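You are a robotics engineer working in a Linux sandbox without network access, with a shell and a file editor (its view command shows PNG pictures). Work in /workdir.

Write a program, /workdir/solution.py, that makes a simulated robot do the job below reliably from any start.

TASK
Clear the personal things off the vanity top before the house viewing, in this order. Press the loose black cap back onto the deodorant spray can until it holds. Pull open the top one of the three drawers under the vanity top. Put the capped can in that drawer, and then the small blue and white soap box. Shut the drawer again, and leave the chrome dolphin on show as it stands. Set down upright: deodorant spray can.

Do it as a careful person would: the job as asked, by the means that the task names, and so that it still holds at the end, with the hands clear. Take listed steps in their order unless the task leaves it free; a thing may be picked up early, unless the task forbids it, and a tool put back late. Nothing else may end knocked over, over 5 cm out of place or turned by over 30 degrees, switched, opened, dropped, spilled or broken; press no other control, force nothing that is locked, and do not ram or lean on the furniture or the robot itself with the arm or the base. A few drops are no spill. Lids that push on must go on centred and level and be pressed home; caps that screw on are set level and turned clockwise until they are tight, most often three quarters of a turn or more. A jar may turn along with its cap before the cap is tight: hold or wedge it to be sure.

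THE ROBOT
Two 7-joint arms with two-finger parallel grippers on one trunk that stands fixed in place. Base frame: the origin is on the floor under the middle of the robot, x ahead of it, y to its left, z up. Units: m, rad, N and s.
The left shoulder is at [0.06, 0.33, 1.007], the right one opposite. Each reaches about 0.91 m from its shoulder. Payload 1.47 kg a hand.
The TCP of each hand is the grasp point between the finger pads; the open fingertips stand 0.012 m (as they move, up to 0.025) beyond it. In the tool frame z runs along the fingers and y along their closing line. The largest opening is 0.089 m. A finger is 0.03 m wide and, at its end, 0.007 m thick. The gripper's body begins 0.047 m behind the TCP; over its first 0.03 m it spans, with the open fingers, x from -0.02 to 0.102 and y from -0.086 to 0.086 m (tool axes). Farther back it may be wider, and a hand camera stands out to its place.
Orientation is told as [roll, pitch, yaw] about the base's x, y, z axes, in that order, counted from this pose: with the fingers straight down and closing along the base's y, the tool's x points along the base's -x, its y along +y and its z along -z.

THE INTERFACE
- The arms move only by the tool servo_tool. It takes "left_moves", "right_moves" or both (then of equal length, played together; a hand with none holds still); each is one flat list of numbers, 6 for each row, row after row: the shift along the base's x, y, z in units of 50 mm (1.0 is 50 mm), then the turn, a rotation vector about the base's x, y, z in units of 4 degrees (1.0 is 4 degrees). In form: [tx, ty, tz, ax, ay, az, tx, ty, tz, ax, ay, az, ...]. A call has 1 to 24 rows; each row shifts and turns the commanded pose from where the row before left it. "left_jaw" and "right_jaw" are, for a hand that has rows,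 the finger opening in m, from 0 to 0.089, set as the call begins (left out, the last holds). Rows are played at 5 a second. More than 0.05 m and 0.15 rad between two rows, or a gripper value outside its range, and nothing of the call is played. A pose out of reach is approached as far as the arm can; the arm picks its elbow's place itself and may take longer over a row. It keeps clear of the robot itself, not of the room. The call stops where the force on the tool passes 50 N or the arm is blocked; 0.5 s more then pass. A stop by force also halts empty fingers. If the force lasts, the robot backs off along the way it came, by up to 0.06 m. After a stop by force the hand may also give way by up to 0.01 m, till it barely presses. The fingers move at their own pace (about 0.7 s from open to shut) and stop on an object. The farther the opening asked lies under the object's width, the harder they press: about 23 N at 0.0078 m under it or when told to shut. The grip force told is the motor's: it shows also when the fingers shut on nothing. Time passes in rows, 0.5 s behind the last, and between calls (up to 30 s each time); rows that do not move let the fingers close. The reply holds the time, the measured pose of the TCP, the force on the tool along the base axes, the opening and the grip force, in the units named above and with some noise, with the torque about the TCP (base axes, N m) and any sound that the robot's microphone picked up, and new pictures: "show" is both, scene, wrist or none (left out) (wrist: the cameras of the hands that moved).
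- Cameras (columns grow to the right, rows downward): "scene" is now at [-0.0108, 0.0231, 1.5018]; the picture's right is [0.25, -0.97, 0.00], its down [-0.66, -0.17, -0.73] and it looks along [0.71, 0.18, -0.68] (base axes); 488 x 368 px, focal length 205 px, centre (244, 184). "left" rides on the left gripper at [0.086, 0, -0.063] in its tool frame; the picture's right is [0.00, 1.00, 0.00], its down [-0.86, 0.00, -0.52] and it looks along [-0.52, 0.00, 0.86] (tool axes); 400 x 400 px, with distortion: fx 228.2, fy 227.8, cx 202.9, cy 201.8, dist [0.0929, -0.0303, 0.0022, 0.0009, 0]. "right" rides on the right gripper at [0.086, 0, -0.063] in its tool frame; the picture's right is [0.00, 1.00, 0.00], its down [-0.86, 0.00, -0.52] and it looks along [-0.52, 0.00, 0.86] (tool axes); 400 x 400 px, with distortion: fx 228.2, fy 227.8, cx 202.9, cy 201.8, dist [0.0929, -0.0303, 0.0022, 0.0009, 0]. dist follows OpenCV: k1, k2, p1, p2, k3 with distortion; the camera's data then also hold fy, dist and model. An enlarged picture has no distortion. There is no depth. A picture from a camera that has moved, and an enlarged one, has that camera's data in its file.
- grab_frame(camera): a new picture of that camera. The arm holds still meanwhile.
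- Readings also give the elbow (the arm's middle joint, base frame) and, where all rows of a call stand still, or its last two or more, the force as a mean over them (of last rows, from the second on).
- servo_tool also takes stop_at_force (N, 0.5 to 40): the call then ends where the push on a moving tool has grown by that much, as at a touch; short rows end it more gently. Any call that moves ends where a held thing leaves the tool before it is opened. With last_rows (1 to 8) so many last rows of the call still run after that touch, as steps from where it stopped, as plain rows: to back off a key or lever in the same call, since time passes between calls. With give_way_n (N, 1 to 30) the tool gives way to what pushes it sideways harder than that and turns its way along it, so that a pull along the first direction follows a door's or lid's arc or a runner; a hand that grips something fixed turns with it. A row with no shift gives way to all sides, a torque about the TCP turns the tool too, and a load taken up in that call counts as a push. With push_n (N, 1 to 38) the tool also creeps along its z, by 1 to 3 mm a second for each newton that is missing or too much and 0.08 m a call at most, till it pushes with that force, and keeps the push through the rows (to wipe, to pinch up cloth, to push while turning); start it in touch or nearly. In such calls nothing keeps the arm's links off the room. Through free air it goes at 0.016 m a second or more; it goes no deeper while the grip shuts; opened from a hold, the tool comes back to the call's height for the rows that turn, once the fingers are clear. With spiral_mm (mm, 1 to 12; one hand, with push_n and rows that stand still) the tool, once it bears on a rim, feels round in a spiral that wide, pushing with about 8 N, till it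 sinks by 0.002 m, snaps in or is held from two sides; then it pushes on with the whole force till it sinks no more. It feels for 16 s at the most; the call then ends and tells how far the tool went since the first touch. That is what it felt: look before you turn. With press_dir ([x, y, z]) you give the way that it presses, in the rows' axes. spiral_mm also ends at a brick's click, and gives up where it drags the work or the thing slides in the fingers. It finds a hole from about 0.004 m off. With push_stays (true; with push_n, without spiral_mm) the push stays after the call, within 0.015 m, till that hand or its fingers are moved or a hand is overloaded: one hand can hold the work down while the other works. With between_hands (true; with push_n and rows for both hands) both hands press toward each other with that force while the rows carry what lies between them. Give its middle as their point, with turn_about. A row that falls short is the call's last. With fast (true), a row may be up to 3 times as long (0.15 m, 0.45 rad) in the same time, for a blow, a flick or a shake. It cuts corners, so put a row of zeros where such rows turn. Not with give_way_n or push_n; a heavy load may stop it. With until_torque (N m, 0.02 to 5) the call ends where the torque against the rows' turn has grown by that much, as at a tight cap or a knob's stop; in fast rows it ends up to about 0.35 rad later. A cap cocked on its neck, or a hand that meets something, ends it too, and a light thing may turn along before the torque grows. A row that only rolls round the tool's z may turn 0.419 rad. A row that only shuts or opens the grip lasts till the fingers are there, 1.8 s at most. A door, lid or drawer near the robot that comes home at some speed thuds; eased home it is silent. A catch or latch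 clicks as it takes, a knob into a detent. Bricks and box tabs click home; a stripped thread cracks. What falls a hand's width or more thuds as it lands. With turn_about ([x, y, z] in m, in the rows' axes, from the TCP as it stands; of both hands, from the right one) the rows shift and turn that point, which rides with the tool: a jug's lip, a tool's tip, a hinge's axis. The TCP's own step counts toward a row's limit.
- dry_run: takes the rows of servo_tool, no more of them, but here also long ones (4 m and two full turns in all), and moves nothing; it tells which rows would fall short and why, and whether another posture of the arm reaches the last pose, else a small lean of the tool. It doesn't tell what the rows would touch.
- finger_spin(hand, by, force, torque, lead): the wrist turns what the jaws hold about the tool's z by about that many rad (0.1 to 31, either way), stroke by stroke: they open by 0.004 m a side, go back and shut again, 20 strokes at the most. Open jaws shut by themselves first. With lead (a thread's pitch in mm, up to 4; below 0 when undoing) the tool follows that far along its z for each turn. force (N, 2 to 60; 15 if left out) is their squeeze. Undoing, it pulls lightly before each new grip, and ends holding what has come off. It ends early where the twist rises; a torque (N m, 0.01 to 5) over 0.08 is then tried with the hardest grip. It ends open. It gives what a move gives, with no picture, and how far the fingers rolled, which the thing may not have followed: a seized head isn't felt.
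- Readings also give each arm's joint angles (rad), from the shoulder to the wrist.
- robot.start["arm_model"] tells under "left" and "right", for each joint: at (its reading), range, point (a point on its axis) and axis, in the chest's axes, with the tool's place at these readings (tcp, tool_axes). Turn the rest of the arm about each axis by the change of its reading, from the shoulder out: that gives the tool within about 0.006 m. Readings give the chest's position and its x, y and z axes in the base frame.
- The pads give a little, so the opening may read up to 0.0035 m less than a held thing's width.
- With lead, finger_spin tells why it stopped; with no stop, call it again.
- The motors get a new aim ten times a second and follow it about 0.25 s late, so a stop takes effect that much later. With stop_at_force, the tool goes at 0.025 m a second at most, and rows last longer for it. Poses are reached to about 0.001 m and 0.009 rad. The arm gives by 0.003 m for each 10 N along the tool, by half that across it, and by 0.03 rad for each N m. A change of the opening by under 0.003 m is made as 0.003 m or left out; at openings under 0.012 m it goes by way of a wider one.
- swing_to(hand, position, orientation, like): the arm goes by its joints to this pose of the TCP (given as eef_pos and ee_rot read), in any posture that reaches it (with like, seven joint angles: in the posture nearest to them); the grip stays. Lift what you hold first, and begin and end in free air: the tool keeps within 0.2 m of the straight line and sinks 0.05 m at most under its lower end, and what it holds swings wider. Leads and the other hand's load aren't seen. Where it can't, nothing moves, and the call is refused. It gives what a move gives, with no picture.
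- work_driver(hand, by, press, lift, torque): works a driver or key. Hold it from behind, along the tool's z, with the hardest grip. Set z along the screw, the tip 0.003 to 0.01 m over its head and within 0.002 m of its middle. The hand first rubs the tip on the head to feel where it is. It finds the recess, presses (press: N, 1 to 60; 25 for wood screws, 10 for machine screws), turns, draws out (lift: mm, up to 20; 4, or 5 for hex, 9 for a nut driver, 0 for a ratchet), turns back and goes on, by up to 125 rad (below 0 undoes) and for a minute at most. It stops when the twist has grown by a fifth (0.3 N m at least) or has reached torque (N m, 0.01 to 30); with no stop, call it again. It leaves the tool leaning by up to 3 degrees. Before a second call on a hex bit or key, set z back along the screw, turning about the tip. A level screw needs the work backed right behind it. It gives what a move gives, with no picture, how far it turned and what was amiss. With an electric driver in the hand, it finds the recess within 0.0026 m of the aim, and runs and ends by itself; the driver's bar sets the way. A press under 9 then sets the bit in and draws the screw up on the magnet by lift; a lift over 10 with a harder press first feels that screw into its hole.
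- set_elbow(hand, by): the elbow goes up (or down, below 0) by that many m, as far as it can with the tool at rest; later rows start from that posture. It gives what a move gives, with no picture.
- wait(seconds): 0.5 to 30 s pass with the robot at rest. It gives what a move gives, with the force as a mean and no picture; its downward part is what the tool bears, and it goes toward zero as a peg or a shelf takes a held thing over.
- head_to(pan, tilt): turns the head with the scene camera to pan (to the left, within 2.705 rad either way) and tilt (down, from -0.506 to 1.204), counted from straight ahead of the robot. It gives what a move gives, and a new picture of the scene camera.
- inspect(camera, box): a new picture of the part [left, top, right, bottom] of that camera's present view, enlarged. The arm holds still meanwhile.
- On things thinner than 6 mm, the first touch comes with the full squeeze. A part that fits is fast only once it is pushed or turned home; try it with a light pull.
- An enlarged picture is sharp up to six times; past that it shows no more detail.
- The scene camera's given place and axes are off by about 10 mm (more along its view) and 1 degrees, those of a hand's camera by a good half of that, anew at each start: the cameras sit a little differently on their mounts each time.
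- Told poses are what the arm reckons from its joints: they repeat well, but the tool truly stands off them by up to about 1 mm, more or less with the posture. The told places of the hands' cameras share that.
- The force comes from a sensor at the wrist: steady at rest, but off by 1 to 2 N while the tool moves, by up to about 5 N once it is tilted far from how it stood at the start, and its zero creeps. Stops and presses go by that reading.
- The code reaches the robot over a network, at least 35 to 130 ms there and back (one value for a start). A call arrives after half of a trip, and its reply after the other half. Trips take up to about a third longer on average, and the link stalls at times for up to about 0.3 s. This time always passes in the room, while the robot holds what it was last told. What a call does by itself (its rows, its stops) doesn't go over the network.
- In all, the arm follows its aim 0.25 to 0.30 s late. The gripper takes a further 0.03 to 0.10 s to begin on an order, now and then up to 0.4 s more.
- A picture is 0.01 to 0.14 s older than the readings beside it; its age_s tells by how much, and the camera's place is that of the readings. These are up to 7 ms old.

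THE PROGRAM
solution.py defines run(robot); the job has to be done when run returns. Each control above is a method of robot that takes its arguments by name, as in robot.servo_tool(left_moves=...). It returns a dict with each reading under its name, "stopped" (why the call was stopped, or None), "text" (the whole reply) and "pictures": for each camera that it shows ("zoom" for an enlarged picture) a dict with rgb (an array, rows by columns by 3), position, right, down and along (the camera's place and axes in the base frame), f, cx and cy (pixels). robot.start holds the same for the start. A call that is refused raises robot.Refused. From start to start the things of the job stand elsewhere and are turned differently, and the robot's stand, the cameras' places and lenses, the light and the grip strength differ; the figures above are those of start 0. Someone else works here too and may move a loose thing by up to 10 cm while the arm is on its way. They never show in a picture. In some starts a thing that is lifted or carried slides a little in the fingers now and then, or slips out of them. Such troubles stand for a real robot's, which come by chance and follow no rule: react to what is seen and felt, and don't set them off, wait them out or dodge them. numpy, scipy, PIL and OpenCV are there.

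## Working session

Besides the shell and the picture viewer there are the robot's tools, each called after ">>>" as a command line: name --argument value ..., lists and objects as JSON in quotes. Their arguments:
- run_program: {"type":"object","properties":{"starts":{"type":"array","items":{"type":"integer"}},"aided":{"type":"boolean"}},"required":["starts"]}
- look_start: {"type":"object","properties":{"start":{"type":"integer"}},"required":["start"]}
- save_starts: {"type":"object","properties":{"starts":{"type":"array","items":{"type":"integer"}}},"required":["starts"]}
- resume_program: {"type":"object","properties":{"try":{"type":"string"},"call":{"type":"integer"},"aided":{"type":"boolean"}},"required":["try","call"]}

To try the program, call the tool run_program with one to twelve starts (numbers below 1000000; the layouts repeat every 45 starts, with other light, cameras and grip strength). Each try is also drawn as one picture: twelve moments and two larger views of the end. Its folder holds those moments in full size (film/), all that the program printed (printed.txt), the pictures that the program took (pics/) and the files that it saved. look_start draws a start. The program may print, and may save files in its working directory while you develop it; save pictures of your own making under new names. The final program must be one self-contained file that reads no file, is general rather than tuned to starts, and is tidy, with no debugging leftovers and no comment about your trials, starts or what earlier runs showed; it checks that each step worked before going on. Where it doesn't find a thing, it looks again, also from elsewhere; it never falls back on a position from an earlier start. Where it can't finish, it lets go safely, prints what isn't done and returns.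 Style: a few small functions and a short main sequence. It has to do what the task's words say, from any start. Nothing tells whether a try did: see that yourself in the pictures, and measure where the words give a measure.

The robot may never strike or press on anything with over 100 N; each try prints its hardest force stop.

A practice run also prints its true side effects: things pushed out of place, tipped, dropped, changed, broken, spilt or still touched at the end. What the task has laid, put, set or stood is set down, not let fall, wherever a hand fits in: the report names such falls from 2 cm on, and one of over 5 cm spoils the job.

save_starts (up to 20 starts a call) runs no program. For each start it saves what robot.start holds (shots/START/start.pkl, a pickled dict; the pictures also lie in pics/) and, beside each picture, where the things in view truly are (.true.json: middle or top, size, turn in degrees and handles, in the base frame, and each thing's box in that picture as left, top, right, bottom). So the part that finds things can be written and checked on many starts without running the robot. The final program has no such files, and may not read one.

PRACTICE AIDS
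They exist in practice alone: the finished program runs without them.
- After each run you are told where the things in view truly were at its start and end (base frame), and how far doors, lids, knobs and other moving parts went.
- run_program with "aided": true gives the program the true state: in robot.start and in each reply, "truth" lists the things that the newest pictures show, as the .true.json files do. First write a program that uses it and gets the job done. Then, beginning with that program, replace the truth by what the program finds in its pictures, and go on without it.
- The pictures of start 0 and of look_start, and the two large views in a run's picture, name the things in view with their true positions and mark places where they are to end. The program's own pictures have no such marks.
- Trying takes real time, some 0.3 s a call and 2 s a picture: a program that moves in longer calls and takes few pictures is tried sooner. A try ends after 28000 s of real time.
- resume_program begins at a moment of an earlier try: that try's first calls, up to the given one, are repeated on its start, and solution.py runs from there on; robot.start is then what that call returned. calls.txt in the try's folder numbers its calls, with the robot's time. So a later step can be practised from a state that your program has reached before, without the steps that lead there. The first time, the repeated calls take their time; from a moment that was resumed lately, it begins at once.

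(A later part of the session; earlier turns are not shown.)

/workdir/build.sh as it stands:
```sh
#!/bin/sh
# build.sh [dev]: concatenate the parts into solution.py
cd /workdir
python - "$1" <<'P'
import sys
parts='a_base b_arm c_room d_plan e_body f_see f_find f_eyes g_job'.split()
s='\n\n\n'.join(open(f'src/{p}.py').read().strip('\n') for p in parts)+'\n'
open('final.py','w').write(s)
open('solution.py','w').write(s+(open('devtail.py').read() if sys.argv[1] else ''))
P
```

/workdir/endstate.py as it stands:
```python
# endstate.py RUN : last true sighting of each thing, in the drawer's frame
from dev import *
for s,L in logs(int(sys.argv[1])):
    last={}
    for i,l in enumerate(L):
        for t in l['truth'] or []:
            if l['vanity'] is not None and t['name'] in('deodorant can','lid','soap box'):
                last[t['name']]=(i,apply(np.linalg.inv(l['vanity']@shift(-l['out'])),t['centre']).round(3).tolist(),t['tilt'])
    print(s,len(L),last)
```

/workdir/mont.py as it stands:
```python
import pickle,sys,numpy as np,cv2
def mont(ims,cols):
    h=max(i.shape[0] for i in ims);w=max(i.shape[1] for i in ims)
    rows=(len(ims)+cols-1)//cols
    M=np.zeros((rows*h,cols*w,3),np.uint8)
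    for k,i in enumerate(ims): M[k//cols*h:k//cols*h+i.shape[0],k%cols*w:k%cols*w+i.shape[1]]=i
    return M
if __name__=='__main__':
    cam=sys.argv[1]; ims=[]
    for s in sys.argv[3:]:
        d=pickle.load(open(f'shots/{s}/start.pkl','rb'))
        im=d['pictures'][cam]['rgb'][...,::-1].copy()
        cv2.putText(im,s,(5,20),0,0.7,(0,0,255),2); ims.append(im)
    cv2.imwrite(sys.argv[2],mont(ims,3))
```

>>> run_program --starts '[230,234,237,261,262,263,264,266,268,245,226,239]' --aided true

```text
start 230: the program ran to its end; ended at 550 s after 223 calls; force stops 0; side effects: none; picture: runs/039_start230/film.png
truly, at the start (base frame, m): deodorant can middle [0.631, -0.075, 0.927], turned -88.0 degrees; vanity top drawer middle [0.693, 0.01, 0.638], slid to 0.0 (shut 0.0, open 0.293); soap box middle [0.644, 0.142, 0.867], turned 110.0 degrees; lid middle [0.68, -0.2, 0.871], turned 180.0 degrees
truly, at the end (base frame, m): deodorant can middle [0.652, -0.095, 0.673], turned -163.0 degrees; vanity top drawer middle [0.693, 0.01, 0.638], slid to -0.0 (shut 0.0, open 0.293); soap box middle [0.683, 0.096, 0.613], turned 90.0 degrees
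truly, parts that move: vanity top drawer slides from 0 (shut) to 293 (open) mm: 0 at the start, 0 to 273.7 on the way, -0 at the end; window basin hot tap turns from 0 (shut) to 90 (open) degrees: 0 at the start, 0 to 0 on the way, 0 at the end; vanity middle drawer slides from 0 (shut) to 293 (open) mm: 0 at the start, 0 to 0 on the way, 0 at the end; side basin cold tap turns from 0 (shut) to 90 (open) degrees: 0 at the start, 0 to 0 on the way, 0 at the end
 STOP 421.9 stopped in row 4 (left hand): the held thing left the tool; the commanded pose is now the measured one
 trouble 421.9 #38 the soap box slipped out of the fingers
 t 550.0 pics 43 real 1127

start 234: the program ran to its end; ended at 524 s after 213 calls; force stops 0; side effects: none; picture: runs/039_start234/film.png
truly, at the start (base frame, m): deodorant can middle [0.564, -0.279, 0.927], turned -17.0 degrees; vanity top drawer middle [0.693, 0.01, 0.638], slid to 0.0 (shut 0.0, open 0.293); soap box middle [0.685, 0.013, 0.867], turned 97.0 degrees; window basin hot tap middle [0.305, -0.928, 0.919], turned to 0.0 degrees (shut 0.0, open 90.0)
truly, at the end (base frame, m): deodorant can middle [0.65, -0.1, 0.673], turned 70.0 degrees; vanity top drawer middle [0.693, 0.01, 0.638], slid to -0.0 (shut 0.0, open 0.293); soap box middle [0.692, 0.084, 0.613], turned 45.0 degrees
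truly, parts that move: vanity top drawer slides from 0 (shut) to 293 (open) mm: 0 at the start, 0 to 272.4 on the way, -0 at the end; window basin hot tap turns from 0 (shut) to 90 (open) degrees: 0 at the start, 0 to 0 on the way, 0 at the end; vanity middle drawer slides from 0 (shut) to 293 (open) mm: 0 at the start, 0 to 0 on the way, 0 at the end; side basin right door turns from 0 (shut) to 100 (open) degrees: 0 at the start, 0 to 0 on the way, 0 at the end; side basin cold tap turns from 0 (shut) to 90 (open) degrees: 0 at the start, 0 to 0 on the way, 0 at the end
 t 524.2 pics 43 real 972

start 237: the program ran to its end; ended at 570 s after 233 calls; force stops 0; side effects: none; picture: runs/039_start237/film.png
truly, at the start (base frame, m): deodorant can middle [0.799, 0.049, 0.927], turned 42.0 degrees; vanity top drawer middle [0.693, 0.06, 0.638], slid to 0.0 (shut 0.0, open 0.293); soap box middle [0.829, 0.163, 0.867], turned 179.0 degrees
truly, at the end (base frame, m): deodorant can middle [0.651, -0.046, 0.673], turned -34.0 degrees; vanity top drawer middle [0.693, 0.06, 0.638], slid to -0.0 (shut 0.0, open 0.293); soap box middle [0.712, 0.134, 0.613], turned -90.0 degrees
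truly, parts that move: vanity top drawer slides from 0 (shut) to 293 (open) mm: 0 at the start, 0 to 277.2 on the way, -0 at the end; side basin cold tap turns from 0 (shut) to 90 (open) degrees: 0 at the start, 0 to 0 on the way, 0 at the end; side basin hot tap turns from 0 (shut) to 90 (open) degrees: 0 at the start, 0 to 0 on the way, 0 at the end; vanity middle drawer slides from 0 (shut) to 293 (open) mm: 0 at the start, 0 to 0 on the way, 0 at the end; side basin right door turns from 0 (shut) to 100 (open) degrees: 0 at the start, 0 to 0 on the way, 0 at the end
 t 569.6 pics 43 real 1136

start 261: the program ran to its end; ended at 549 s after 220 calls; force stops 0; side effects: none; picture: runs/039_start261/film.png
truly, at the start (base frame, m): deodorant can middle [0.741, -0.003, 0.927], turned 16.0 degrees; vanity top drawer middle [0.743, 0.06, 0.638], slid to 0.0 (shut 0.0, open 0.293); soap box middle [0.616, 0.237, 0.867], turned -78.0 degrees
truly, at the end (base frame, m): deodorant can middle [0.702, -0.044, 0.673], turned -74.0 degrees; vanity top drawer middle [0.743, 0.06, 0.638], slid to -0.0 (shut 0.0, open 0.293); soap box middle [0.762, 0.134, 0.613], turned -90.0 degrees
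truly, parts that move: vanity top drawer slides from 0 (shut) to 293 (open) mm: 0 at the start, 0 to 273.6 on the way, -0 at the end; side basin cold tap turns from 0 (shut) to 90 (open) degrees: 0 at the start, 0 to 0 on the way, 0 at the end; vanity middle drawer slides from 0 (shut) to 293 (open) mm: 0 at the start, 0 to 0 on the way, 0 at the end; side basin right door turns from 0 (shut) to 100 (open) degrees: 0 at the start, 0 to 0 on the way, 0 at the end
 t 548.5 pics 43 real 1130

start 262: the program ran to its end; ended at 725 s after 287 calls; force stops 0; side effects: none; picture: runs/039_start262/film.png
truly, at the start (base frame, m): deodorant can middle [0.777, -0.045, 0.927], turned -67.0 degrees; vanity top drawer middle [0.793, 0.06, 0.638], slid to 0.0 (shut 0.0, open 0.293); soap box middle [0.858, 0.051, 0.867], turned 35.0 degrees
truly, at the end (base frame, m): deodorant can middle [0.752, -0.044, 0.673], turned 111.0 degrees; vanity top drawer middle [0.793, 0.06, 0.638], slid to -0.0 (shut 0.0, open 0.293); soap box middle [0.793, 0.135, 0.613], turned 30.0 degrees
truly, parts that move: vanity top drawer slides from 0 (shut) to 293 (open) mm: 0 at the start, 0 to 272.1 on the way, -0 at the end; vanity middle drawer slides from 0 (shut) to 293 (open) mm: 0 at the start, 0 to 0 on the way, 0 at the end; side basin right door turns from 0 (shut) to 100 (open) degrees: 0 at the start, 0 to 0 on the way, 0 at the end; side basin cold tap turns from 0 (shut) to 90 (open) degrees: 0 at the start, 0 to 0 on the way, 0 at the end
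 STOP 255.9 stopped in row 6 (right hand): the held thing left the tool; the commanded pose is now the measured one
 trouble 255.9 #27 the capped can slipped out of the fingers
 t 725.1 pics 67 real 1387

start 263: the program ran to its end; ended at 561 s after 225 calls; force stops 0; side effects: none; picture: runs/039_start263/film.png
truly, at the start (base frame, m): deodorant can middle [0.624, -0.158, 0.927], turned -43.0 degrees; vanity top drawer middle [0.743, 0.01, 0.638], slid to 0.0 (shut 0.0, open 0.293); soap box middle [0.665, 0.14, 0.867], turned -103.0 degrees
truly, at the end (base frame, m): deodorant can middle [0.683, -0.096, 0.673], turned -133.0 degrees; vanity top drawer middle [0.743, 0.01, 0.638], slid to -0.0 (shut 0.0, open 0.293); soap box middle [0.763, 0.084, 0.613], turned -120.0 degrees
truly, parts that move: vanity top drawer slides from 0 (shut) to 293 (open) mm: 0 at the start, 0 to 273.8 on the way, -0 at the end; side basin cold tap turns from 0 (shut) to 90 (open) degrees: 0 at the start, 0 to 0 on the way, 0 at the end; vanity middle drawer slides from 0 (shut) to 293 (open) mm: 0 at the start, 0 to 0 on the way, 0 at the end; side basin right door turns from 0 (shut) to 100 (open) degrees: 0 at the start, 0 to 0 on the way, 0 at the end
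 t 561.3 pics 43 real 1097

start 264: the program ran to its end; ended at 590 s after 246 calls; force stops 0; side effects: none; picture: runs/039_start264/film.png
truly, at the start (base frame, m): deodorant can middle [0.782, -0.16, 0.927], turned 13.0 degrees; vanity top drawer middle [0.693, 0.06, 0.638], slid to 0.0 (shut 0.0, open 0.293); soap box middle [0.678, 0.238, 0.867], turned -19.0 degrees
truly, at the end (base frame, m): vanity top drawer middle [0.693, 0.06, 0.638], slid to -0.0 (shut 0.0, open 0.293); soap box middle [0.693, 0.134, 0.613], turned -30.0 degrees
truly, parts that move: vanity top drawer slides from 0 (shut) to 293 (open) mm: 0 at the start, 0 to 274.4 on the way, -0 at the end; vanity middle drawer slides from 0 (shut) to 293 (open) mm: 0 at the start, 0 to 0 on the way, 0 at the end; side basin cold tap turns from 0 (shut) to 90 (open) degrees: 0 at the start, 0 to 0 on the way, 0 at the end; side basin right door turns from 0 (shut) to 100 (open) degrees: 0 at the start, 0 to 0 on the way, 0 at the end
 STOP 362.8 stopped in row 7 (left hand): the held thing left the tool; the commanded pose is now the measured one
 trouble 362.8 #38 the soap box slipped out of the fingers
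 t 590.1 pics 54 real 1226

start 266: the program ran to its end; ended at 544 s after 223 calls; force stops 0; side effects: none; picture: runs/039_start266/film.png
truly, at the start (base frame, m): deodorant can middle [0.697, 0.017, 0.927], turned 71.0 degrees; vanity top drawer middle [0.743, 0.06, 0.638], slid to 0.0 (shut 0.0, open 0.293); soap box middle [0.722, 0.155, 0.867], turned 25.0 degrees
truly, at the end (base frame, m): deodorant can middle [0.702, -0.045, 0.673], turned -5.0 degrees; vanity top drawer middle [0.743, 0.06, 0.638], slid to 0.0 (shut 0.0, open 0.293); soap box middle [0.763, 0.138, 0.613], turned 89.0 degrees
truly, parts that move: vanity top drawer slides from 0 (shut) to 293 (open) mm: 0 at the start, 0 to 274.1 on the way, 0 at the end; side basin cold tap turns from 0 (shut) to 90 (open) degrees: 0 at the start, 0 to 0 on the way, 0 at the end; vanity middle drawer slides from 0 (shut) to 293 (open) mm: 0 at the start, 0 to 0 on the way, 0 at the end; side basin right door turns from 0 (shut) to 100 (open) degrees: 0 at the start, 0 to 0 on the way, 0 at the end
 t 544.3 pics 43 real 1105

start 268: the program ran to its end; ended at 833 s after 323 calls; force stops 0; side effects: none; picture: runs/039_start268/film.png
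truly, at the start (base frame, m): deodorant can middle [0.763, 0.058, 0.927], turned -17.0 degrees; vanity top drawer middle [0.793, 0.06, 0.638], slid to 0.0 (shut 0.0, open 0.293); soap box middle [0.85, 0.237, 0.867], turned -28.0 degrees
truly, at the end (base frame, m): deodorant can middle [0.75, -0.045, 0.673], turned 32.0 degrees; vanity top drawer middle [0.793, 0.06, 0.638], slid to -0.0 (shut 0.0, open 0.293); soap box middle [0.791, 0.137, 0.613], turned 105.0 degrees
truly, parts that move: vanity top drawer slides from 0 (shut) to 293 (open) mm: 0 at the start, 0 to 272.3 on the way, -0 at the end; vanity middle drawer slides from 0 (shut) to 293 (open) mm: 0 at the start, 0 to 0 on the way, 0 at the end; side basin right door turns from 0 (shut) to 100 (open) degrees: 0 at the start, 0 to 0 on the way, 0 at the end; side basin cold tap turns from 0 (shut) to 90 (open) degrees: 0 at the start, 0 to 0 on the way, 0 at the end
 STOP 277.8 stopped in row 11 (left hand): the held thing left the tool; the commanded pose is now the measured one
 trouble 277.8 #27 the capped can slipped out of the fingers
 trouble 368.6 #33 the capped can is no longer where it was
 t 833.3 pics 72 real 1441

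start 245: the program ran to its end; ended at 570 s after 234 calls; force stops 0; side effects: none; picture: runs/039_start245/film.png
truly, at the start (base frame, m): deodorant can middle [0.753, 0.155, 0.927], turned -24.0 degrees; vanity top drawer middle [0.693, 0.01, 0.638], slid to 0.0 (shut 0.0, open 0.293); soap box middle [0.6, -0.139, 0.867], turned 85.0 degrees; lid middle [0.68, -0.2, 0.871], turned 180.0 degrees; chrome dolphin middle [0.734, -0.37, 0.918], turned -180.0 degrees
truly, at the end (base frame, m): deodorant can middle [0.65, -0.096, 0.673], turned -114.0 degrees; vanity top drawer middle [0.693, 0.01, 0.638], slid to -0.0 (shut 0.0, open 0.293); soap box middle [0.714, 0.085, 0.613], turned 119.0 degrees
truly, parts that move: vanity top drawer slides from 0 (shut) to 293 (open) mm: 0 at the start, 0 to 276.4 on the way, -0 at the end; side basin cold tap turns from 0 (shut) to 90 (open) degrees: 0 at the start, 0 to 0 on the way, 0 at the end; side basin hot tap turns from 0 (shut) to 90 (open) degrees: 0 at the start, 0 to 0 on the way, 0 at the end; vanity middle drawer slides from 0 (shut) to 293 (open) mm: 0 at the start, 0 to 0 on the way, 0 at the end; side basin right door turns from 0 (shut) to 100 (open) degrees: 0 at the start, 0 to 0 on the way, 0 at the end
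 t 569.8 pics 43 real 1128

start 226: the program ran to its end; ended at 512 s after 202 calls; force stops 0; side effects: none; picture: runs/039_start226/film.png
truly, at the start (base frame, m): deodorant can middle [0.66, -0.103, 0.927], turned 171.0 degrees; vanity top drawer middle [0.793, 0.06, 0.638], slid to 0.0 (shut 0.0, open 0.293); soap box middle [0.792, 0.146, 0.867], turned -139.0 degrees
truly, at the end (base frame, m): vanity top drawer middle [0.793, 0.06, 0.638], slid to -0.0 (shut 0.0, open 0.293); soap box middle [0.79, 0.136, 0.613], turned -75.0 degrees
truly, parts that move: vanity top drawer slides from 0 (shut) to 293 (open) mm: 0 at the start, 0 to 272.1 on the way, -0 at the end; window basin hot tap turns from 0 (shut) to 90 (open) degrees: 0 at the start, 0 to 0 on the way, 0 at the end; vanity middle drawer slides from 0 (shut) to 293 (open) mm: 0 at the start, 0 to 0 on the way, 0 at the end; side basin cold tap turns from 0 (shut) to 90 (open) degrees: 0 at the start, 0 to 0 on the way, 0 at the end; side basin right door turns from 0 (shut) to 100 (open) degrees: 0 at the start, 0 to 0 on the way, 0 at the end
 t 512.1 pics 52 real 1116

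start 239: the program ran to its end; ended at 583 s after 240 calls; force stops 0; side effects: none; picture: runs/039_start239/film.png
truly, at the start (base frame, m): deodorant can middle [0.655, -0.451, 0.927], turned -174.0 degrees; vanity top drawer middle [0.568, -0.483, 0.638], slid to 0.0 (shut 0.0, open 0.293); soap box middle [0.692, -0.532, 0.867], turned -143.0 degrees; lid middle [0.41, -0.622, 0.871], turned 135.0 degrees; chrome dolphin middle [0.321, -0.774, 0.918], turned 135.0 degrees
truly, at the end (base frame, m): deodorant can middle [0.48, -0.542, 0.673], turned 141.0 degrees; vanity top drawer middle [0.568, -0.483, 0.638], slid to -0.0 (shut 0.0, open 0.293); soap box middle [0.586, -0.437, 0.613], turned -91.0 degrees
truly, parts that move: vanity top drawer slides from 0 (shut) to 293 (open) mm: 0 at the start, 0 to 202.4 on the way, -0 at the end; side basin cold tap turns from 0 (shut) to 90 (open) degrees: 0 at the start, 0 to 0 on the way, 0 at the end; vanity middle drawer slides from 0 (shut) to 293 (open) mm: 0 at the start, 0 to 0 on the way, 0 at the end; side basin right door turns from 0 (shut) to 100 (open) degrees: 0 at the start, 0 to 0 on the way, 0 at the end
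 t 583.4 pics 52 real 1176
```

```bash
cd /workdir; export OMP_NUM_THREADS=1 OPENBLAS_NUM_THREADS=1; python endstate.py 39; sed -n 20,60p runs/039_start268/notes.txt | cut -c1-160
```

```text
226 52 {'deodorant can': (51, [0.119, -0.104, 0.673], 0), 'soap box': (51, [0.16, 0.076, 0.613], 0), 'lid': (50, [0.119, -0.104, 0.74], 0)}
230 43 {'deodorant can': (42, [0.121, -0.105, 0.673], 0), 'soap box': (42, [0.152, 0.086, 0.613], 0), 'lid': (41, [0.121, -0.105, 0.74], 0)}
234 43 {'deodorant can': (42, [0.119, -0.111, 0.673], 0), 'soap box': (42, [0.162, 0.073, 0.613], 0), 'lid': (41, [0.118, -0.11, 0.74], 0)}
237 43 {'deodorant can': (42, [0.12, -0.106, 0.673], 0), 'soap box': (42, [0.181, 0.074, 0.613], 0), 'lid': (41, [0.119, -0.106, 0.74], 0)}
239 52 {'deodorant can': (51, [0.142, -0.105, 0.673], 0), 'soap box': (51, [0.142, 0.045, 0.613], 0), 'lid': (50, [0.141, -0.105, 0.74], 0)}
245 43 {'deodorant can': (42, [0.118, -0.105, 0.673], 0), 'soap box': (42, [0.182, 0.076, 0.613], 0), 'lid': (41, [0.118, -0.105, 0.74], 0)}
261 43 {'deodorant can': (42, [0.12, -0.102, 0.673], 0), 'soap box': (42, [0.18, 0.076, 0.613], 0), 'lid': (41, [0.121, -0.103, 0.74], 0)}
262 67 {'deodorant can': (66, [0.121, -0.104, 0.673], 0), 'soap box': (66, [0.161, 0.076, 0.613], 0), 'lid': (65, [0.119, -0.104, 0.74], 0)}
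263 43 {'deodorant can': (42, [0.102, -0.106, 0.673], 0), 'soap box': (42, [0.182, 0.074, 0.613], 0), 'lid': (41, [0.1, -0.105, 0.74], 0)}
264 54 {'deodorant can': (53, [0.123, -0.105, 0.673], 0), 'soap box': (53, [0.163, 0.075, 0.613], 0), 'lid': (52, [0.121, -0.106, 0.74], 0)}
266 43 {'deodorant can': (42, [0.122, -0.105, 0.673], 0), 'soap box': (42, [0.182, 0.078, 0.613], 0), 'lid': (41, [0.12, -0.106, 0.74], 0)}
268 72 {'deodorant can': (71, [0.12, -0.106, 0.673], 0), 'soap box': (71, [0.161, 0.076, 0.613], 0), 'lid': (70, [0.12, -0.106, 0.74], 0)}
200 #23 examine soap box -> soap box [0.219 0.176 0.85 ] 1.0 0.82 err [0. 0.] tilt 0
200 #24 examine dolphin -> dolphin [ 0.242 -0.349  0.85 ] 1.0 0.67 
200 carry capped can ('left', 2.2, [0.5, 0.5])
256 #25 track capped can -> capped can [ 0.132 -0.002  0.85 ] 1.0 0.96 err [-1.  1.] tilt 0
259 #26 track capped can -> capped can [ 0.132 -0.003  0.85 ] 1.0 0.9 err [-0.  0.] tilt 0
263 #27 track capped can -> capped can [ 0.132 -0.004  0.85 ] 1.0 0.77 err [ 0. -1.] tilt 0
278 STOP stopped in row 11 (left hand): the held thing left the tool; the commanded pose is now the measured one
278 FAILED the capped can slipped out of the fingers
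281 heard thud
298 #29 examine capped can -> capped can [-0.049  0.015  0.598] -0.0 0.81 err [5. 3.] tilt 90
324 #30 examine capped can -> capped can [-0.05   0.012  0.596] -0.0 0.78 err [4. 0.] tilt 90
324 carry capped can None
324 carry capped can None
324 carry capped can ('right', 4.2, [-0.37, -0.38])
324 carry capped can ('right', 2.6, [0.08, 1.65])
360 #31 track capped can -> capped can [-0.047  0.014  0.596] -0.0 0.81 err [7. 2.] tilt 90
364 #32 track capped can -> capped can [-0.047  0.014  0.596] -0.0 0.67 err [7. 2.] tilt 90
369 FAILED the capped can is no longer where it was
386 #35 examine capped can -> capped can [-0.049  0.015  0.598] -0.0 0.82 err [5. 3.] tilt 90
386 carry capped can None
386 carry capped can None
386 carry capped can ('right', 3.0, [0.37, 0.38])
386 carry capped can ('right', 2.6, [0.08, 1.65])
410 #36 track capped can -> capped can [-0.05   0.015  0.598] -0.0 0.79 err [4. 3.] tilt 90
414 #37 track capped can -> capped can [-0.05   0.015  0.598] -0.0 0.77 err [4. 3.] tilt 90
419 #38 track capped can -> capped can [-0.048  0.015  0.598] -0.0 0.7 err [6. 3.] tilt 90
439 lower 0.0032 [0.8 0.5 3.2]
440 #38 track capped can -> capped can [ 0.11 -0.18  0.85] 0.0 0.7 err [ 164. -192.] tilt 90
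458 #42 examine capped can -> capped can [ 0.114 -0.174  0.85 ] 0.0 0.74 err [6. 1.] tilt 90
458 #43 examine soap box -> soap box [0.219 0.176 0.85 ] 1.0 0.82 err [-0.  0.] tilt 0
458 #44 examine dolphin -> dolphin [ 0.242 -0.349  0.85 ] 1.0 0.67 
458 carry capped can None
458 carry capped can ('right', 2.5, [0.08, 1.65])
502 #45 track capped can -> capped can [ 0.112 -0.174  0.85 ] 0.0 0.8 err [5. 1.] tilt 90
506 #46 track capped can -> capped can [ 0.113 -0.174  0.85 ] 0.0 0.76 err [5. 1.] tilt 90
510 #47 track capped can -> capped can [ 0.113 -0.174  0.85 ] 0.0 0.75 err [6. 1.] tilt 90
528 lower 0.0042 [ 0.7 -0.   4.2]
529 #47 track capped can -> capped can [0.07 0.18 0.85] 1.0 0.75 err [-37. 355.] tilt 90
548 #51 examine capped can -> capped can [0.072 0.182 0.85 ] 1.0 0.79 err [0. 0.] tilt 0
548 #52 examine soap box -> soap box [0.219 0.177 0.85 ] 1.0 0.82 err [-0.  1.] tilt 0
548 #53 examine dolphin -> dolphin [ 0.241 -0.349  0.85 ] 1.0 0.65 
```

```bash
cd /workdir; ./build.sh; cmp solution.py final.py && grep -c "" solution.py; grep -n "truth\|pickle\|open(\|print(" solution.py; ls runs/039_start230/pics | tail -8
```

```text
1776
1772:            print(f"Not done ({trouble}):", ", ".join(what for what, *_ in steps[done:]))
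1775:        print(f"Not done ({trouble}): shut the drawer")
213_zoom.json
213_zoom.png
214_zoom.json
214_zoom.png
215_zoom.json
215_zoom.png
261_zoom.json
261_zoom.png
```

>>> run_program --starts '[300,301,302,303,304,305,306,307,308,309,310,311]'

```text
start 300: the program ran to its end; ended at 721 s after 281 calls; force stops 0; side effects: none; picture: runs/040_start300/film.png
truly, at the start (base frame, m): deodorant can middle [0.679, -0.216, 0.927], turned -174.0 degrees; vanity top drawer middle [0.643, 0.06, 0.638], slid to 0.0 (shut 0.0, open 0.293); soap box middle [0.827, -0.038, 0.867], turned 176.0 degrees; lid middle [0.63, -0.15, 0.871], turned 180.0 degrees
truly, at the end (base frame, m): deodorant can middle [0.634, 0.143, 0.673], turned -101.0 degrees; vanity top drawer middle [0.643, 0.06, 0.638], slid to -0.0 (shut 0.0, open 0.293); soap box middle [0.595, -0.053, 0.613], turned -135.0 degrees
truly, parts that move: vanity top drawer slides from 0 (shut) to 293 (open) mm: 0 at the start, 0 to 275.4 on the way, -0 at the end; side basin cold tap turns from 0 (shut) to 90 (open) degrees: 0 at the start, 0 to 0 on the way, 0 at the end; vanity middle drawer slides from 0 (shut) to 293 (open) mm: 0 at the start, 0 to 0 on the way, 0 at the end

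start 301: the program ran to its end; ended at 796 s after 330 calls; force stops 0; side effects: none; picture: runs/040_start301/film.png
truly, at the start (base frame, m): deodorant can middle [0.638, -0.003, 0.927], turned 109.0 degrees; vanity top drawer middle [0.693, 0.06, 0.638], slid to 0.0 (shut 0.0, open 0.293); soap box middle [0.877, 0.171, 0.867], turned -150.0 degrees
truly, at the end (base frame, m): deodorant can middle [0.639, -0.055, 0.673], turned 32.0 degrees; vanity top drawer middle [0.693, 0.06, 0.638], slid to -0.0 (shut 0.0, open 0.293); soap box middle [0.692, 0.133, 0.613], turned -75.0 degrees
truly, parts that move: vanity top drawer slides from 0 (shut) to 293 (open) mm: 0 at the start, 0 to 272.9 on the way, -0 at the end; vanity middle drawer slides from 0 (shut) to 293 (open) mm: 0 at the start, 0 to 0 on the way, 0 at the end; side basin hot tap turns from 0 (shut) to 90 (open) degrees: 0 at the start, 0 to 0 on the way, 0 at the end; side basin cold tap turns from 0 (shut) to 90 (open) degrees: 0 at the start, 0 to 0 on the way, 0 at the end; side basin right door turns from 0 (shut) to 100 (open) degrees: 0 at the start, 0 to 0 on the way, 0 at the end

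start 302: the program ran to its end; ended at 552 s after 214 calls; force stops 0; side effects: none; picture: runs/040_start302/film.png
truly, at the start (base frame, m): deodorant can middle [0.633, 0.236, 0.927], turned 63.0 degrees; vanity top drawer middle [0.693, 0.06, 0.638], slid to 0.0 (shut 0.0, open 0.293); soap box middle [0.738, -0.028, 0.867], turned 27.0 degrees
truly, at the end (base frame, m): deodorant can middle [0.652, -0.043, 0.673], turned -26.0 degrees; vanity top drawer middle [0.693, 0.06, 0.638], slid to -0.0 (shut 0.0, open 0.293); soap box middle [0.712, 0.136, 0.613], turned 44.0 degrees
truly, parts that move: vanity top drawer slides from 0 (shut) to 293 (open) mm: 0 at the start, 0 to 276.8 on the way, -0 at the end; side basin cold tap turns from 0 (shut) to 90 (open) degrees: 0 at the start, 0 to 0 on the way, 0 at the end; vanity middle drawer slides from 0 (shut) to 293 (open) mm: 0 at the start, 0 to 0 on the way, 0 at the end; side basin right door turns from 0 (shut) to 100 (open) degrees: 0 at the start, 0 to 0 on the way, 0 at the end

start 303: the program ran to its end; ended at 641 s after 257 calls; force stops 0; side effects: none; picture: runs/040_start303/film.png
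truly, at the start (base frame, m): deodorant can middle [0.626, 0.138, 0.927], turned -171.0 degrees; vanity top drawer middle [0.743, 0.06, 0.638], slid to 0.0 (shut 0.0, open 0.293); soap box middle [0.843, 0.002, 0.867], turned 55.0 degrees
truly, at the end (base frame, m): deodorant can middle [0.702, -0.045, 0.673], turned 114.0 degrees; vanity top drawer middle [0.743, 0.06, 0.638], slid to -0.0 (shut 0.0, open 0.293); soap box middle [0.742, 0.134, 0.613], turned 45.0 degrees
truly, parts that move: vanity top drawer slides from 0 (shut) to 293 (open) mm: 0 at the start, 0 to 275.4 on the way, -0 at the end; window basin hot tap turns from 0 (shut) to 90 (open) degrees: 0 at the start, 0 to 0 on the way, 0 at the end; side basin cold tap turns from 0 (shut) to 90 (open) degrees: 0 at the start, 0 to 0 on the way, 0 at the end; vanity middle drawer slides from 0 (shut) to 293 (open) mm: 0 at the start, 0 to 0 on the way, 0 at the end; side basin right door turns from 0 (shut) to 100 (open) degrees: 0 at the start, 0 to 0 on the way, 0 at the end

start 304: the program ran to its end; ended at 535 s after 207 calls; force stops 0; side effects: none; picture: runs/040_start304/film.png
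truly, at the start (base frame, m): deodorant can middle [0.77, -0.267, 0.927], turned 30.0 degrees; vanity top drawer middle [0.793, 0.06, 0.638], slid to 0.0 (shut 0.0, open 0.293); soap box middle [0.744, 0.167, 0.867], turned -98.0 degrees; window basin hot tap middle [0.405, -0.878, 0.919], turned to 0.0 degrees (shut 0.0, open 90.0); window basin cold tap middle [0.205, -0.878, 0.919], turned to 0.0 degrees (shut 0.0, open 90.0)
truly, at the end (base frame, m): deodorant can middle [0.75, -0.042, 0.673], turned 105.0 degrees; vanity top drawer middle [0.793, 0.06, 0.638], slid to -0.0 (shut 0.0, open 0.293); soap box middle [0.811, 0.136, 0.613], turned -120.0 degrees
truly, parts that move: vanity top drawer slides from 0 (shut) to 293 (open) mm: 0 at the start, 0 to 272.5 on the way, -0 at the end; window basin hot tap turns from 0 (shut) to 90 (open) degrees: 0 at the start, 0 to 0 on the way, 0 at the end; window basin cold tap turns from 0 (shut) to 90 (open) degrees: 0 at the start, 0 to 0 on the way, 0 at the end; vanity middle drawer slides from 0 (shut) to 293 (open) mm: 0 at the start, 0 to 0 on the way, 0 at the end; side basin cold tap turns from 0 (shut) to 90 (open) degrees: 0 at the start, 0 to 0 on the way, 0 at the end; side basin right door turns from 0 (shut) to 100 (open) degrees: 0 at the start, 0 to 0 on the way, 0 at the end

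start 305: the program ran to its end; ended at 638 s after 246 calls; force stops 0; side effects: none; picture: runs/040_start305/film.png
truly, at the start (base frame, m): deodorant can middle [0.703, 0.049, 0.927], turned 128.0 degrees; vanity top drawer middle [0.743, 0.01, 0.638], slid to 0.0 (shut 0.0, open 0.293); soap box middle [0.822, 0.03, 0.867], turned -87.0 degrees
truly, at the end (base frame, m): deodorant can middle [0.702, -0.097, 0.673], turned 54.0 degrees; vanity top drawer middle [0.743, 0.01, 0.638], slid to -0.0 (shut 0.0, open 0.293); soap box middle [0.763, 0.085, 0.613], turned -46.0 degrees
truly, parts that move: vanity top drawer slides from 0 (shut) to 293 (open) mm: 0 at the start, 0 to 273.9 on the way, -0 at the end; side basin cold tap turns from 0 (shut) to 90 (open) degrees: 0 at the start, 0 to 0 on the way, 0 at the end; vanity middle drawer slides from 0 (shut) to 293 (open) mm: 0 at the start, 0 to 0 on the way, 0 at the end; side basin right door turns from 0 (shut) to 100 (open) degrees: 0 at the start, 0 to 0 on the way, 0 at the end

start 306: the program ran to its end; ended at 573 s after 221 calls; force stops 0; side effects: none; picture: runs/040_start306/film.png
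truly, at the start (base frame, m): deodorant can middle [0.741, -0.003, 0.927], turned 16.0 degrees; vanity top drawer middle [0.743, 0.06, 0.638], slid to 0.0 (shut 0.0, open 0.293); soap box middle [0.616, 0.237, 0.867], turned -78.0 degrees
truly, at the end (base frame, m): deodorant can middle [0.701, -0.049, 0.673], turned -75.0 degrees; vanity top drawer middle [0.743, 0.06, 0.638], slid to -0.0 (shut 0.0, open 0.293); soap box middle [0.761, 0.133, 0.613], turned -90.0 degrees
truly, parts that move: vanity top drawer slides from 0 (shut) to 293 (open) mm: 0 at the start, 0 to 275.5 on the way, -0 at the end; side basin cold tap turns from 0 (shut) to 90 (open) degrees: 0 at the start, 0 to 0 on the way, 0 at the end; vanity middle drawer slides from 0 (shut) to 293 (open) mm: 0 at the start, 0 to 0 on the way, 0 at the end; side basin right door turns from 0 (shut) to 100 (open) degrees: 0 at the start, 0 to 0 on the way, 0 at the end

start 307: the program ran to its end; ended at 537 s after 207 calls; force stops 0; side effects: none; picture: runs/040_start307/film.png
truly, at the start (base frame, m): deodorant can middle [0.777, -0.045, 0.927], turned -67.0 degrees; vanity top drawer middle [0.793, 0.06, 0.638], slid to 0.0 (shut 0.0, open 0.293); soap box middle [0.858, 0.051, 0.867], turned 35.0 degrees
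truly, at the end (base frame, m): deodorant can middle [0.752, -0.047, 0.673], turned 8.0 degrees; vanity top drawer middle [0.793, 0.06, 0.638], slid to 0.0 (shut 0.0, open 0.293); soap box middle [0.789, 0.136, 0.613], turned 31.0 degrees
truly, parts that move: vanity top drawer slides from 0 (shut) to 293 (open) mm: 0 at the start, 0 to 272.6 on the way, 0 at the end; window basin cold tap turns from 0 (shut) to 90 (open) degrees: 0 at the start, 0 to 0 on the way, 0 at the end; window basin hot tap turns from 0 (shut) to 90 (open) degrees: 0 at the start, 0 to 0 on the way, 0 at the end; vanity middle drawer slides from 0 (shut) to 293 (open) mm: 0 at the start, 0 to 0 on the way, 0 at the end; side basin cold tap turns from 0 (shut) to 90 (open) degrees: 0 at the start, 0 to 0 on the way, 0 at the end; side basin right door turns from 0 (shut) to 100 (open) degrees: 0 at the start, 0 to 0 on the way, 0 at the end

start 308: the program ran to its end; ended at 1042 s after 314 calls; force stops 0; side effects: deodorant tipped; makeup brush was pushed out of place; picture: runs/040_start308/film.png
truly, at the start (base frame, m): deodorant can middle [0.624, -0.158, 0.927], turned -43.0 degrees; vanity top drawer middle [0.743, 0.01, 0.638], slid to 0.0 (shut 0.0, open 0.293); soap box middle [0.665, 0.14, 0.867], turned -103.0 degrees
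truly, at the end (base frame, m): deodorant can middle [0.783, -0.035, 0.62], turned 105.0 degrees; vanity top drawer middle [0.743, 0.01, 0.638], slid to -0.0 (shut 0.0, open 0.293); soap box middle [0.665, 0.14, 0.867], turned -103.0 degrees
truly, parts that move: vanity top drawer slides from 0 (shut) to 293 (open) mm: 0 at the start, 0 to 275.4 on the way, -0 at the end; window basin hot tap turns from 0 (shut) to 90 (open) degrees: 0 at the start, 0 to 0 on the way, 0 at the end; side basin cold tap turns from 0 (shut) to 90 (open) degrees: 0 at the start, 0 to 0 on the way, 0 at the end; vanity middle drawer slides from 0 (shut) to 293 (open) mm: 0 at the start, 0 to 0 on the way, 0 at the end
Not done (not found: capped can): put the can in, put the soap box in

start 309: the program ran to its end; ended at 574 s after 215 calls; force stops 0; side effects: none; picture: runs/040_start309/film.png
truly, at the start (base frame, m): deodorant can middle [0.782, -0.16, 0.927], turned 13.0 degrees; vanity top drawer middle [0.693, 0.06, 0.638], slid to 0.0 (shut 0.0, open 0.293); soap box middle [0.678, 0.238, 0.867], turned -19.0 degrees; window basin hot tap middle [0.305, -0.878, 0.919], turned to 0.0 degrees (shut 0.0, open 90.0)
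truly, at the end (base frame, m): deodorant can middle [0.651, -0.046, 0.673], turned 119.0 degrees; vanity top drawer middle [0.693, 0.06, 0.638], slid to -0.0 (shut 0.0, open 0.293); soap box middle [0.692, 0.136, 0.613], turned -45.0 degrees
truly, parts that move: vanity top drawer slides from 0 (shut) to 293 (open) mm: 0 at the start, 0 to 273.9 on the way, -0 at the end; window basin hot tap turns from 0 (shut) to 90 (open) degrees: 0 at the start, 0 to 0 on the way, 0 at the end; vanity middle drawer slides from 0 (shut) to 293 (open) mm: 0 at the start, 0 to 0 on the way, 0 at the end; side basin cold tap turns from 0 (shut) to 90 (open) degrees: 0 at the start, 0 to 0 on the way, 0 at the end; side basin right door turns from 0 (shut) to 100 (open) degrees: 0 at the start, 0 to 0 on the way, 0 at the end

start 310: the program ran to its end; ended at 1875 s after 612 calls; force stops 0; side effects: deodorant tipped; picture: runs/040_start310/film.png
truly, at the start (base frame, m): deodorant can middle [0.682, -0.105, 0.927], turned -110.0 degrees; vanity top drawer middle [0.793, 0.01, 0.638], slid to 0.0 (shut 0.0, open 0.293); soap box middle [0.848, 0.092, 0.867], turned 55.0 degrees
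truly, at the end (base frame, m): deodorant can middle [0.804, 0.008, 0.894], turned 162.0 degrees; vanity top drawer middle [0.793, 0.01, 0.638], slid to -0.0 (shut 0.0, open 0.293); soap box middle [0.849, 0.092, 0.867], turned 56.0 degrees
truly, parts that move: vanity top drawer slides from 0 (shut) to 293 (open) mm: 0 at the start, 0 to 271.8 on the way, -0 at the end; window basin hot tap turns from 0 (shut) to 90 (open) degrees: 0 at the start, 0 to 0 on the way, 0 at the end; vanity middle drawer slides from 0 (shut) to 293 (open) mm: 0 at the start, 0 to 0 on the way, 0 at the end; side basin right door turns from 0 (shut) to 100 (open) degrees: 0 at the start, 0 to 0 on the way, 0 at the end; window basin cold tap turns from 0 (shut) to 90 (open) degrees: 0 at the start, 0 to 0 on the way, 0 at the end
Not done (the capped can is no longer where it was): put the can in, put the soap box in

start 311: the program ran to its end; ended at 585 s after 223 calls; force stops 0; side effects: none; picture: runs/040_start311/film.png
truly, at the start (base frame, m): deodorant can middle [0.697, 0.017, 0.927], turned 71.0 degrees; vanity top drawer middle [0.743, 0.06, 0.638], slid to 0.0 (shut 0.0, open 0.293); soap box middle [0.722, 0.155, 0.867], turned 25.0 degrees
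truly, at the end (base frame, m): deodorant can middle [0.702, -0.043, 0.673], turned -5.0 degrees; vanity top drawer middle [0.743, 0.06, 0.638], slid to -0.0 (shut 0.0, open 0.293); soap box middle [0.763, 0.136, 0.613], turned 89.0 degrees
truly, parts that move: vanity top drawer slides from 0 (shut) to 293 (open) mm: 0 at the start, 0 to 274.4 on the way, -0 at the end; side basin cold tap turns from 0 (shut) to 90 (open) degrees: 0 at the start, 0 to 0 on the way, 0 at the end; vanity middle drawer slides from 0 (shut) to 293 (open) mm: 0 at the start, 0 to 0 on the way, 0 at the end; side basin right door turns from 0 (shut) to 100 (open) degrees: 0 at the start, 0 to 0 on the way, 0 at the end
```

```bash
cd /workdir; cat > pm.py <<'E'
# pm.py RUN START cols first last [step] [scale] : montage of the program's own pictures (pics/)
import sys,glob,cv2,os
from mont import mont
run,s,cols,a,b=map(int,sys.argv[1:6]);step=int(sys.argv[6]) if len(sys.argv)>6 else 1;sc=float(sys.argv[7]) if len(sys.argv)>7 else 1
fs=sorted(glob.glob(f'runs/{run:03d}_start{s}/pics/*zoom.png'),key=lambda f:int(os.path.basename(f).split('_')[0]));print(len(fs));ims=[]
for i in list(range(len(fs)))[a:b:step]:
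    im=cv2.resize(cv2.imread(fs[i]),(int(400*sc),int(400*sc)),interpolation=cv2.INTER_AREA);cv2.putText(im,f'{i} {os.path.basename(fs[i])[:-9]}',(5,15),0,.5,(0,0,255));ims.append(im)
cv2.imwrite('v/a.png',mont(ims,cols))
E
python pm.py 40 308 5 22 42 1 0.8; cat runs/040_start308/printed.txt
```

```text
77
Not done (not found: capped can): put the can in, put the soap box in
```

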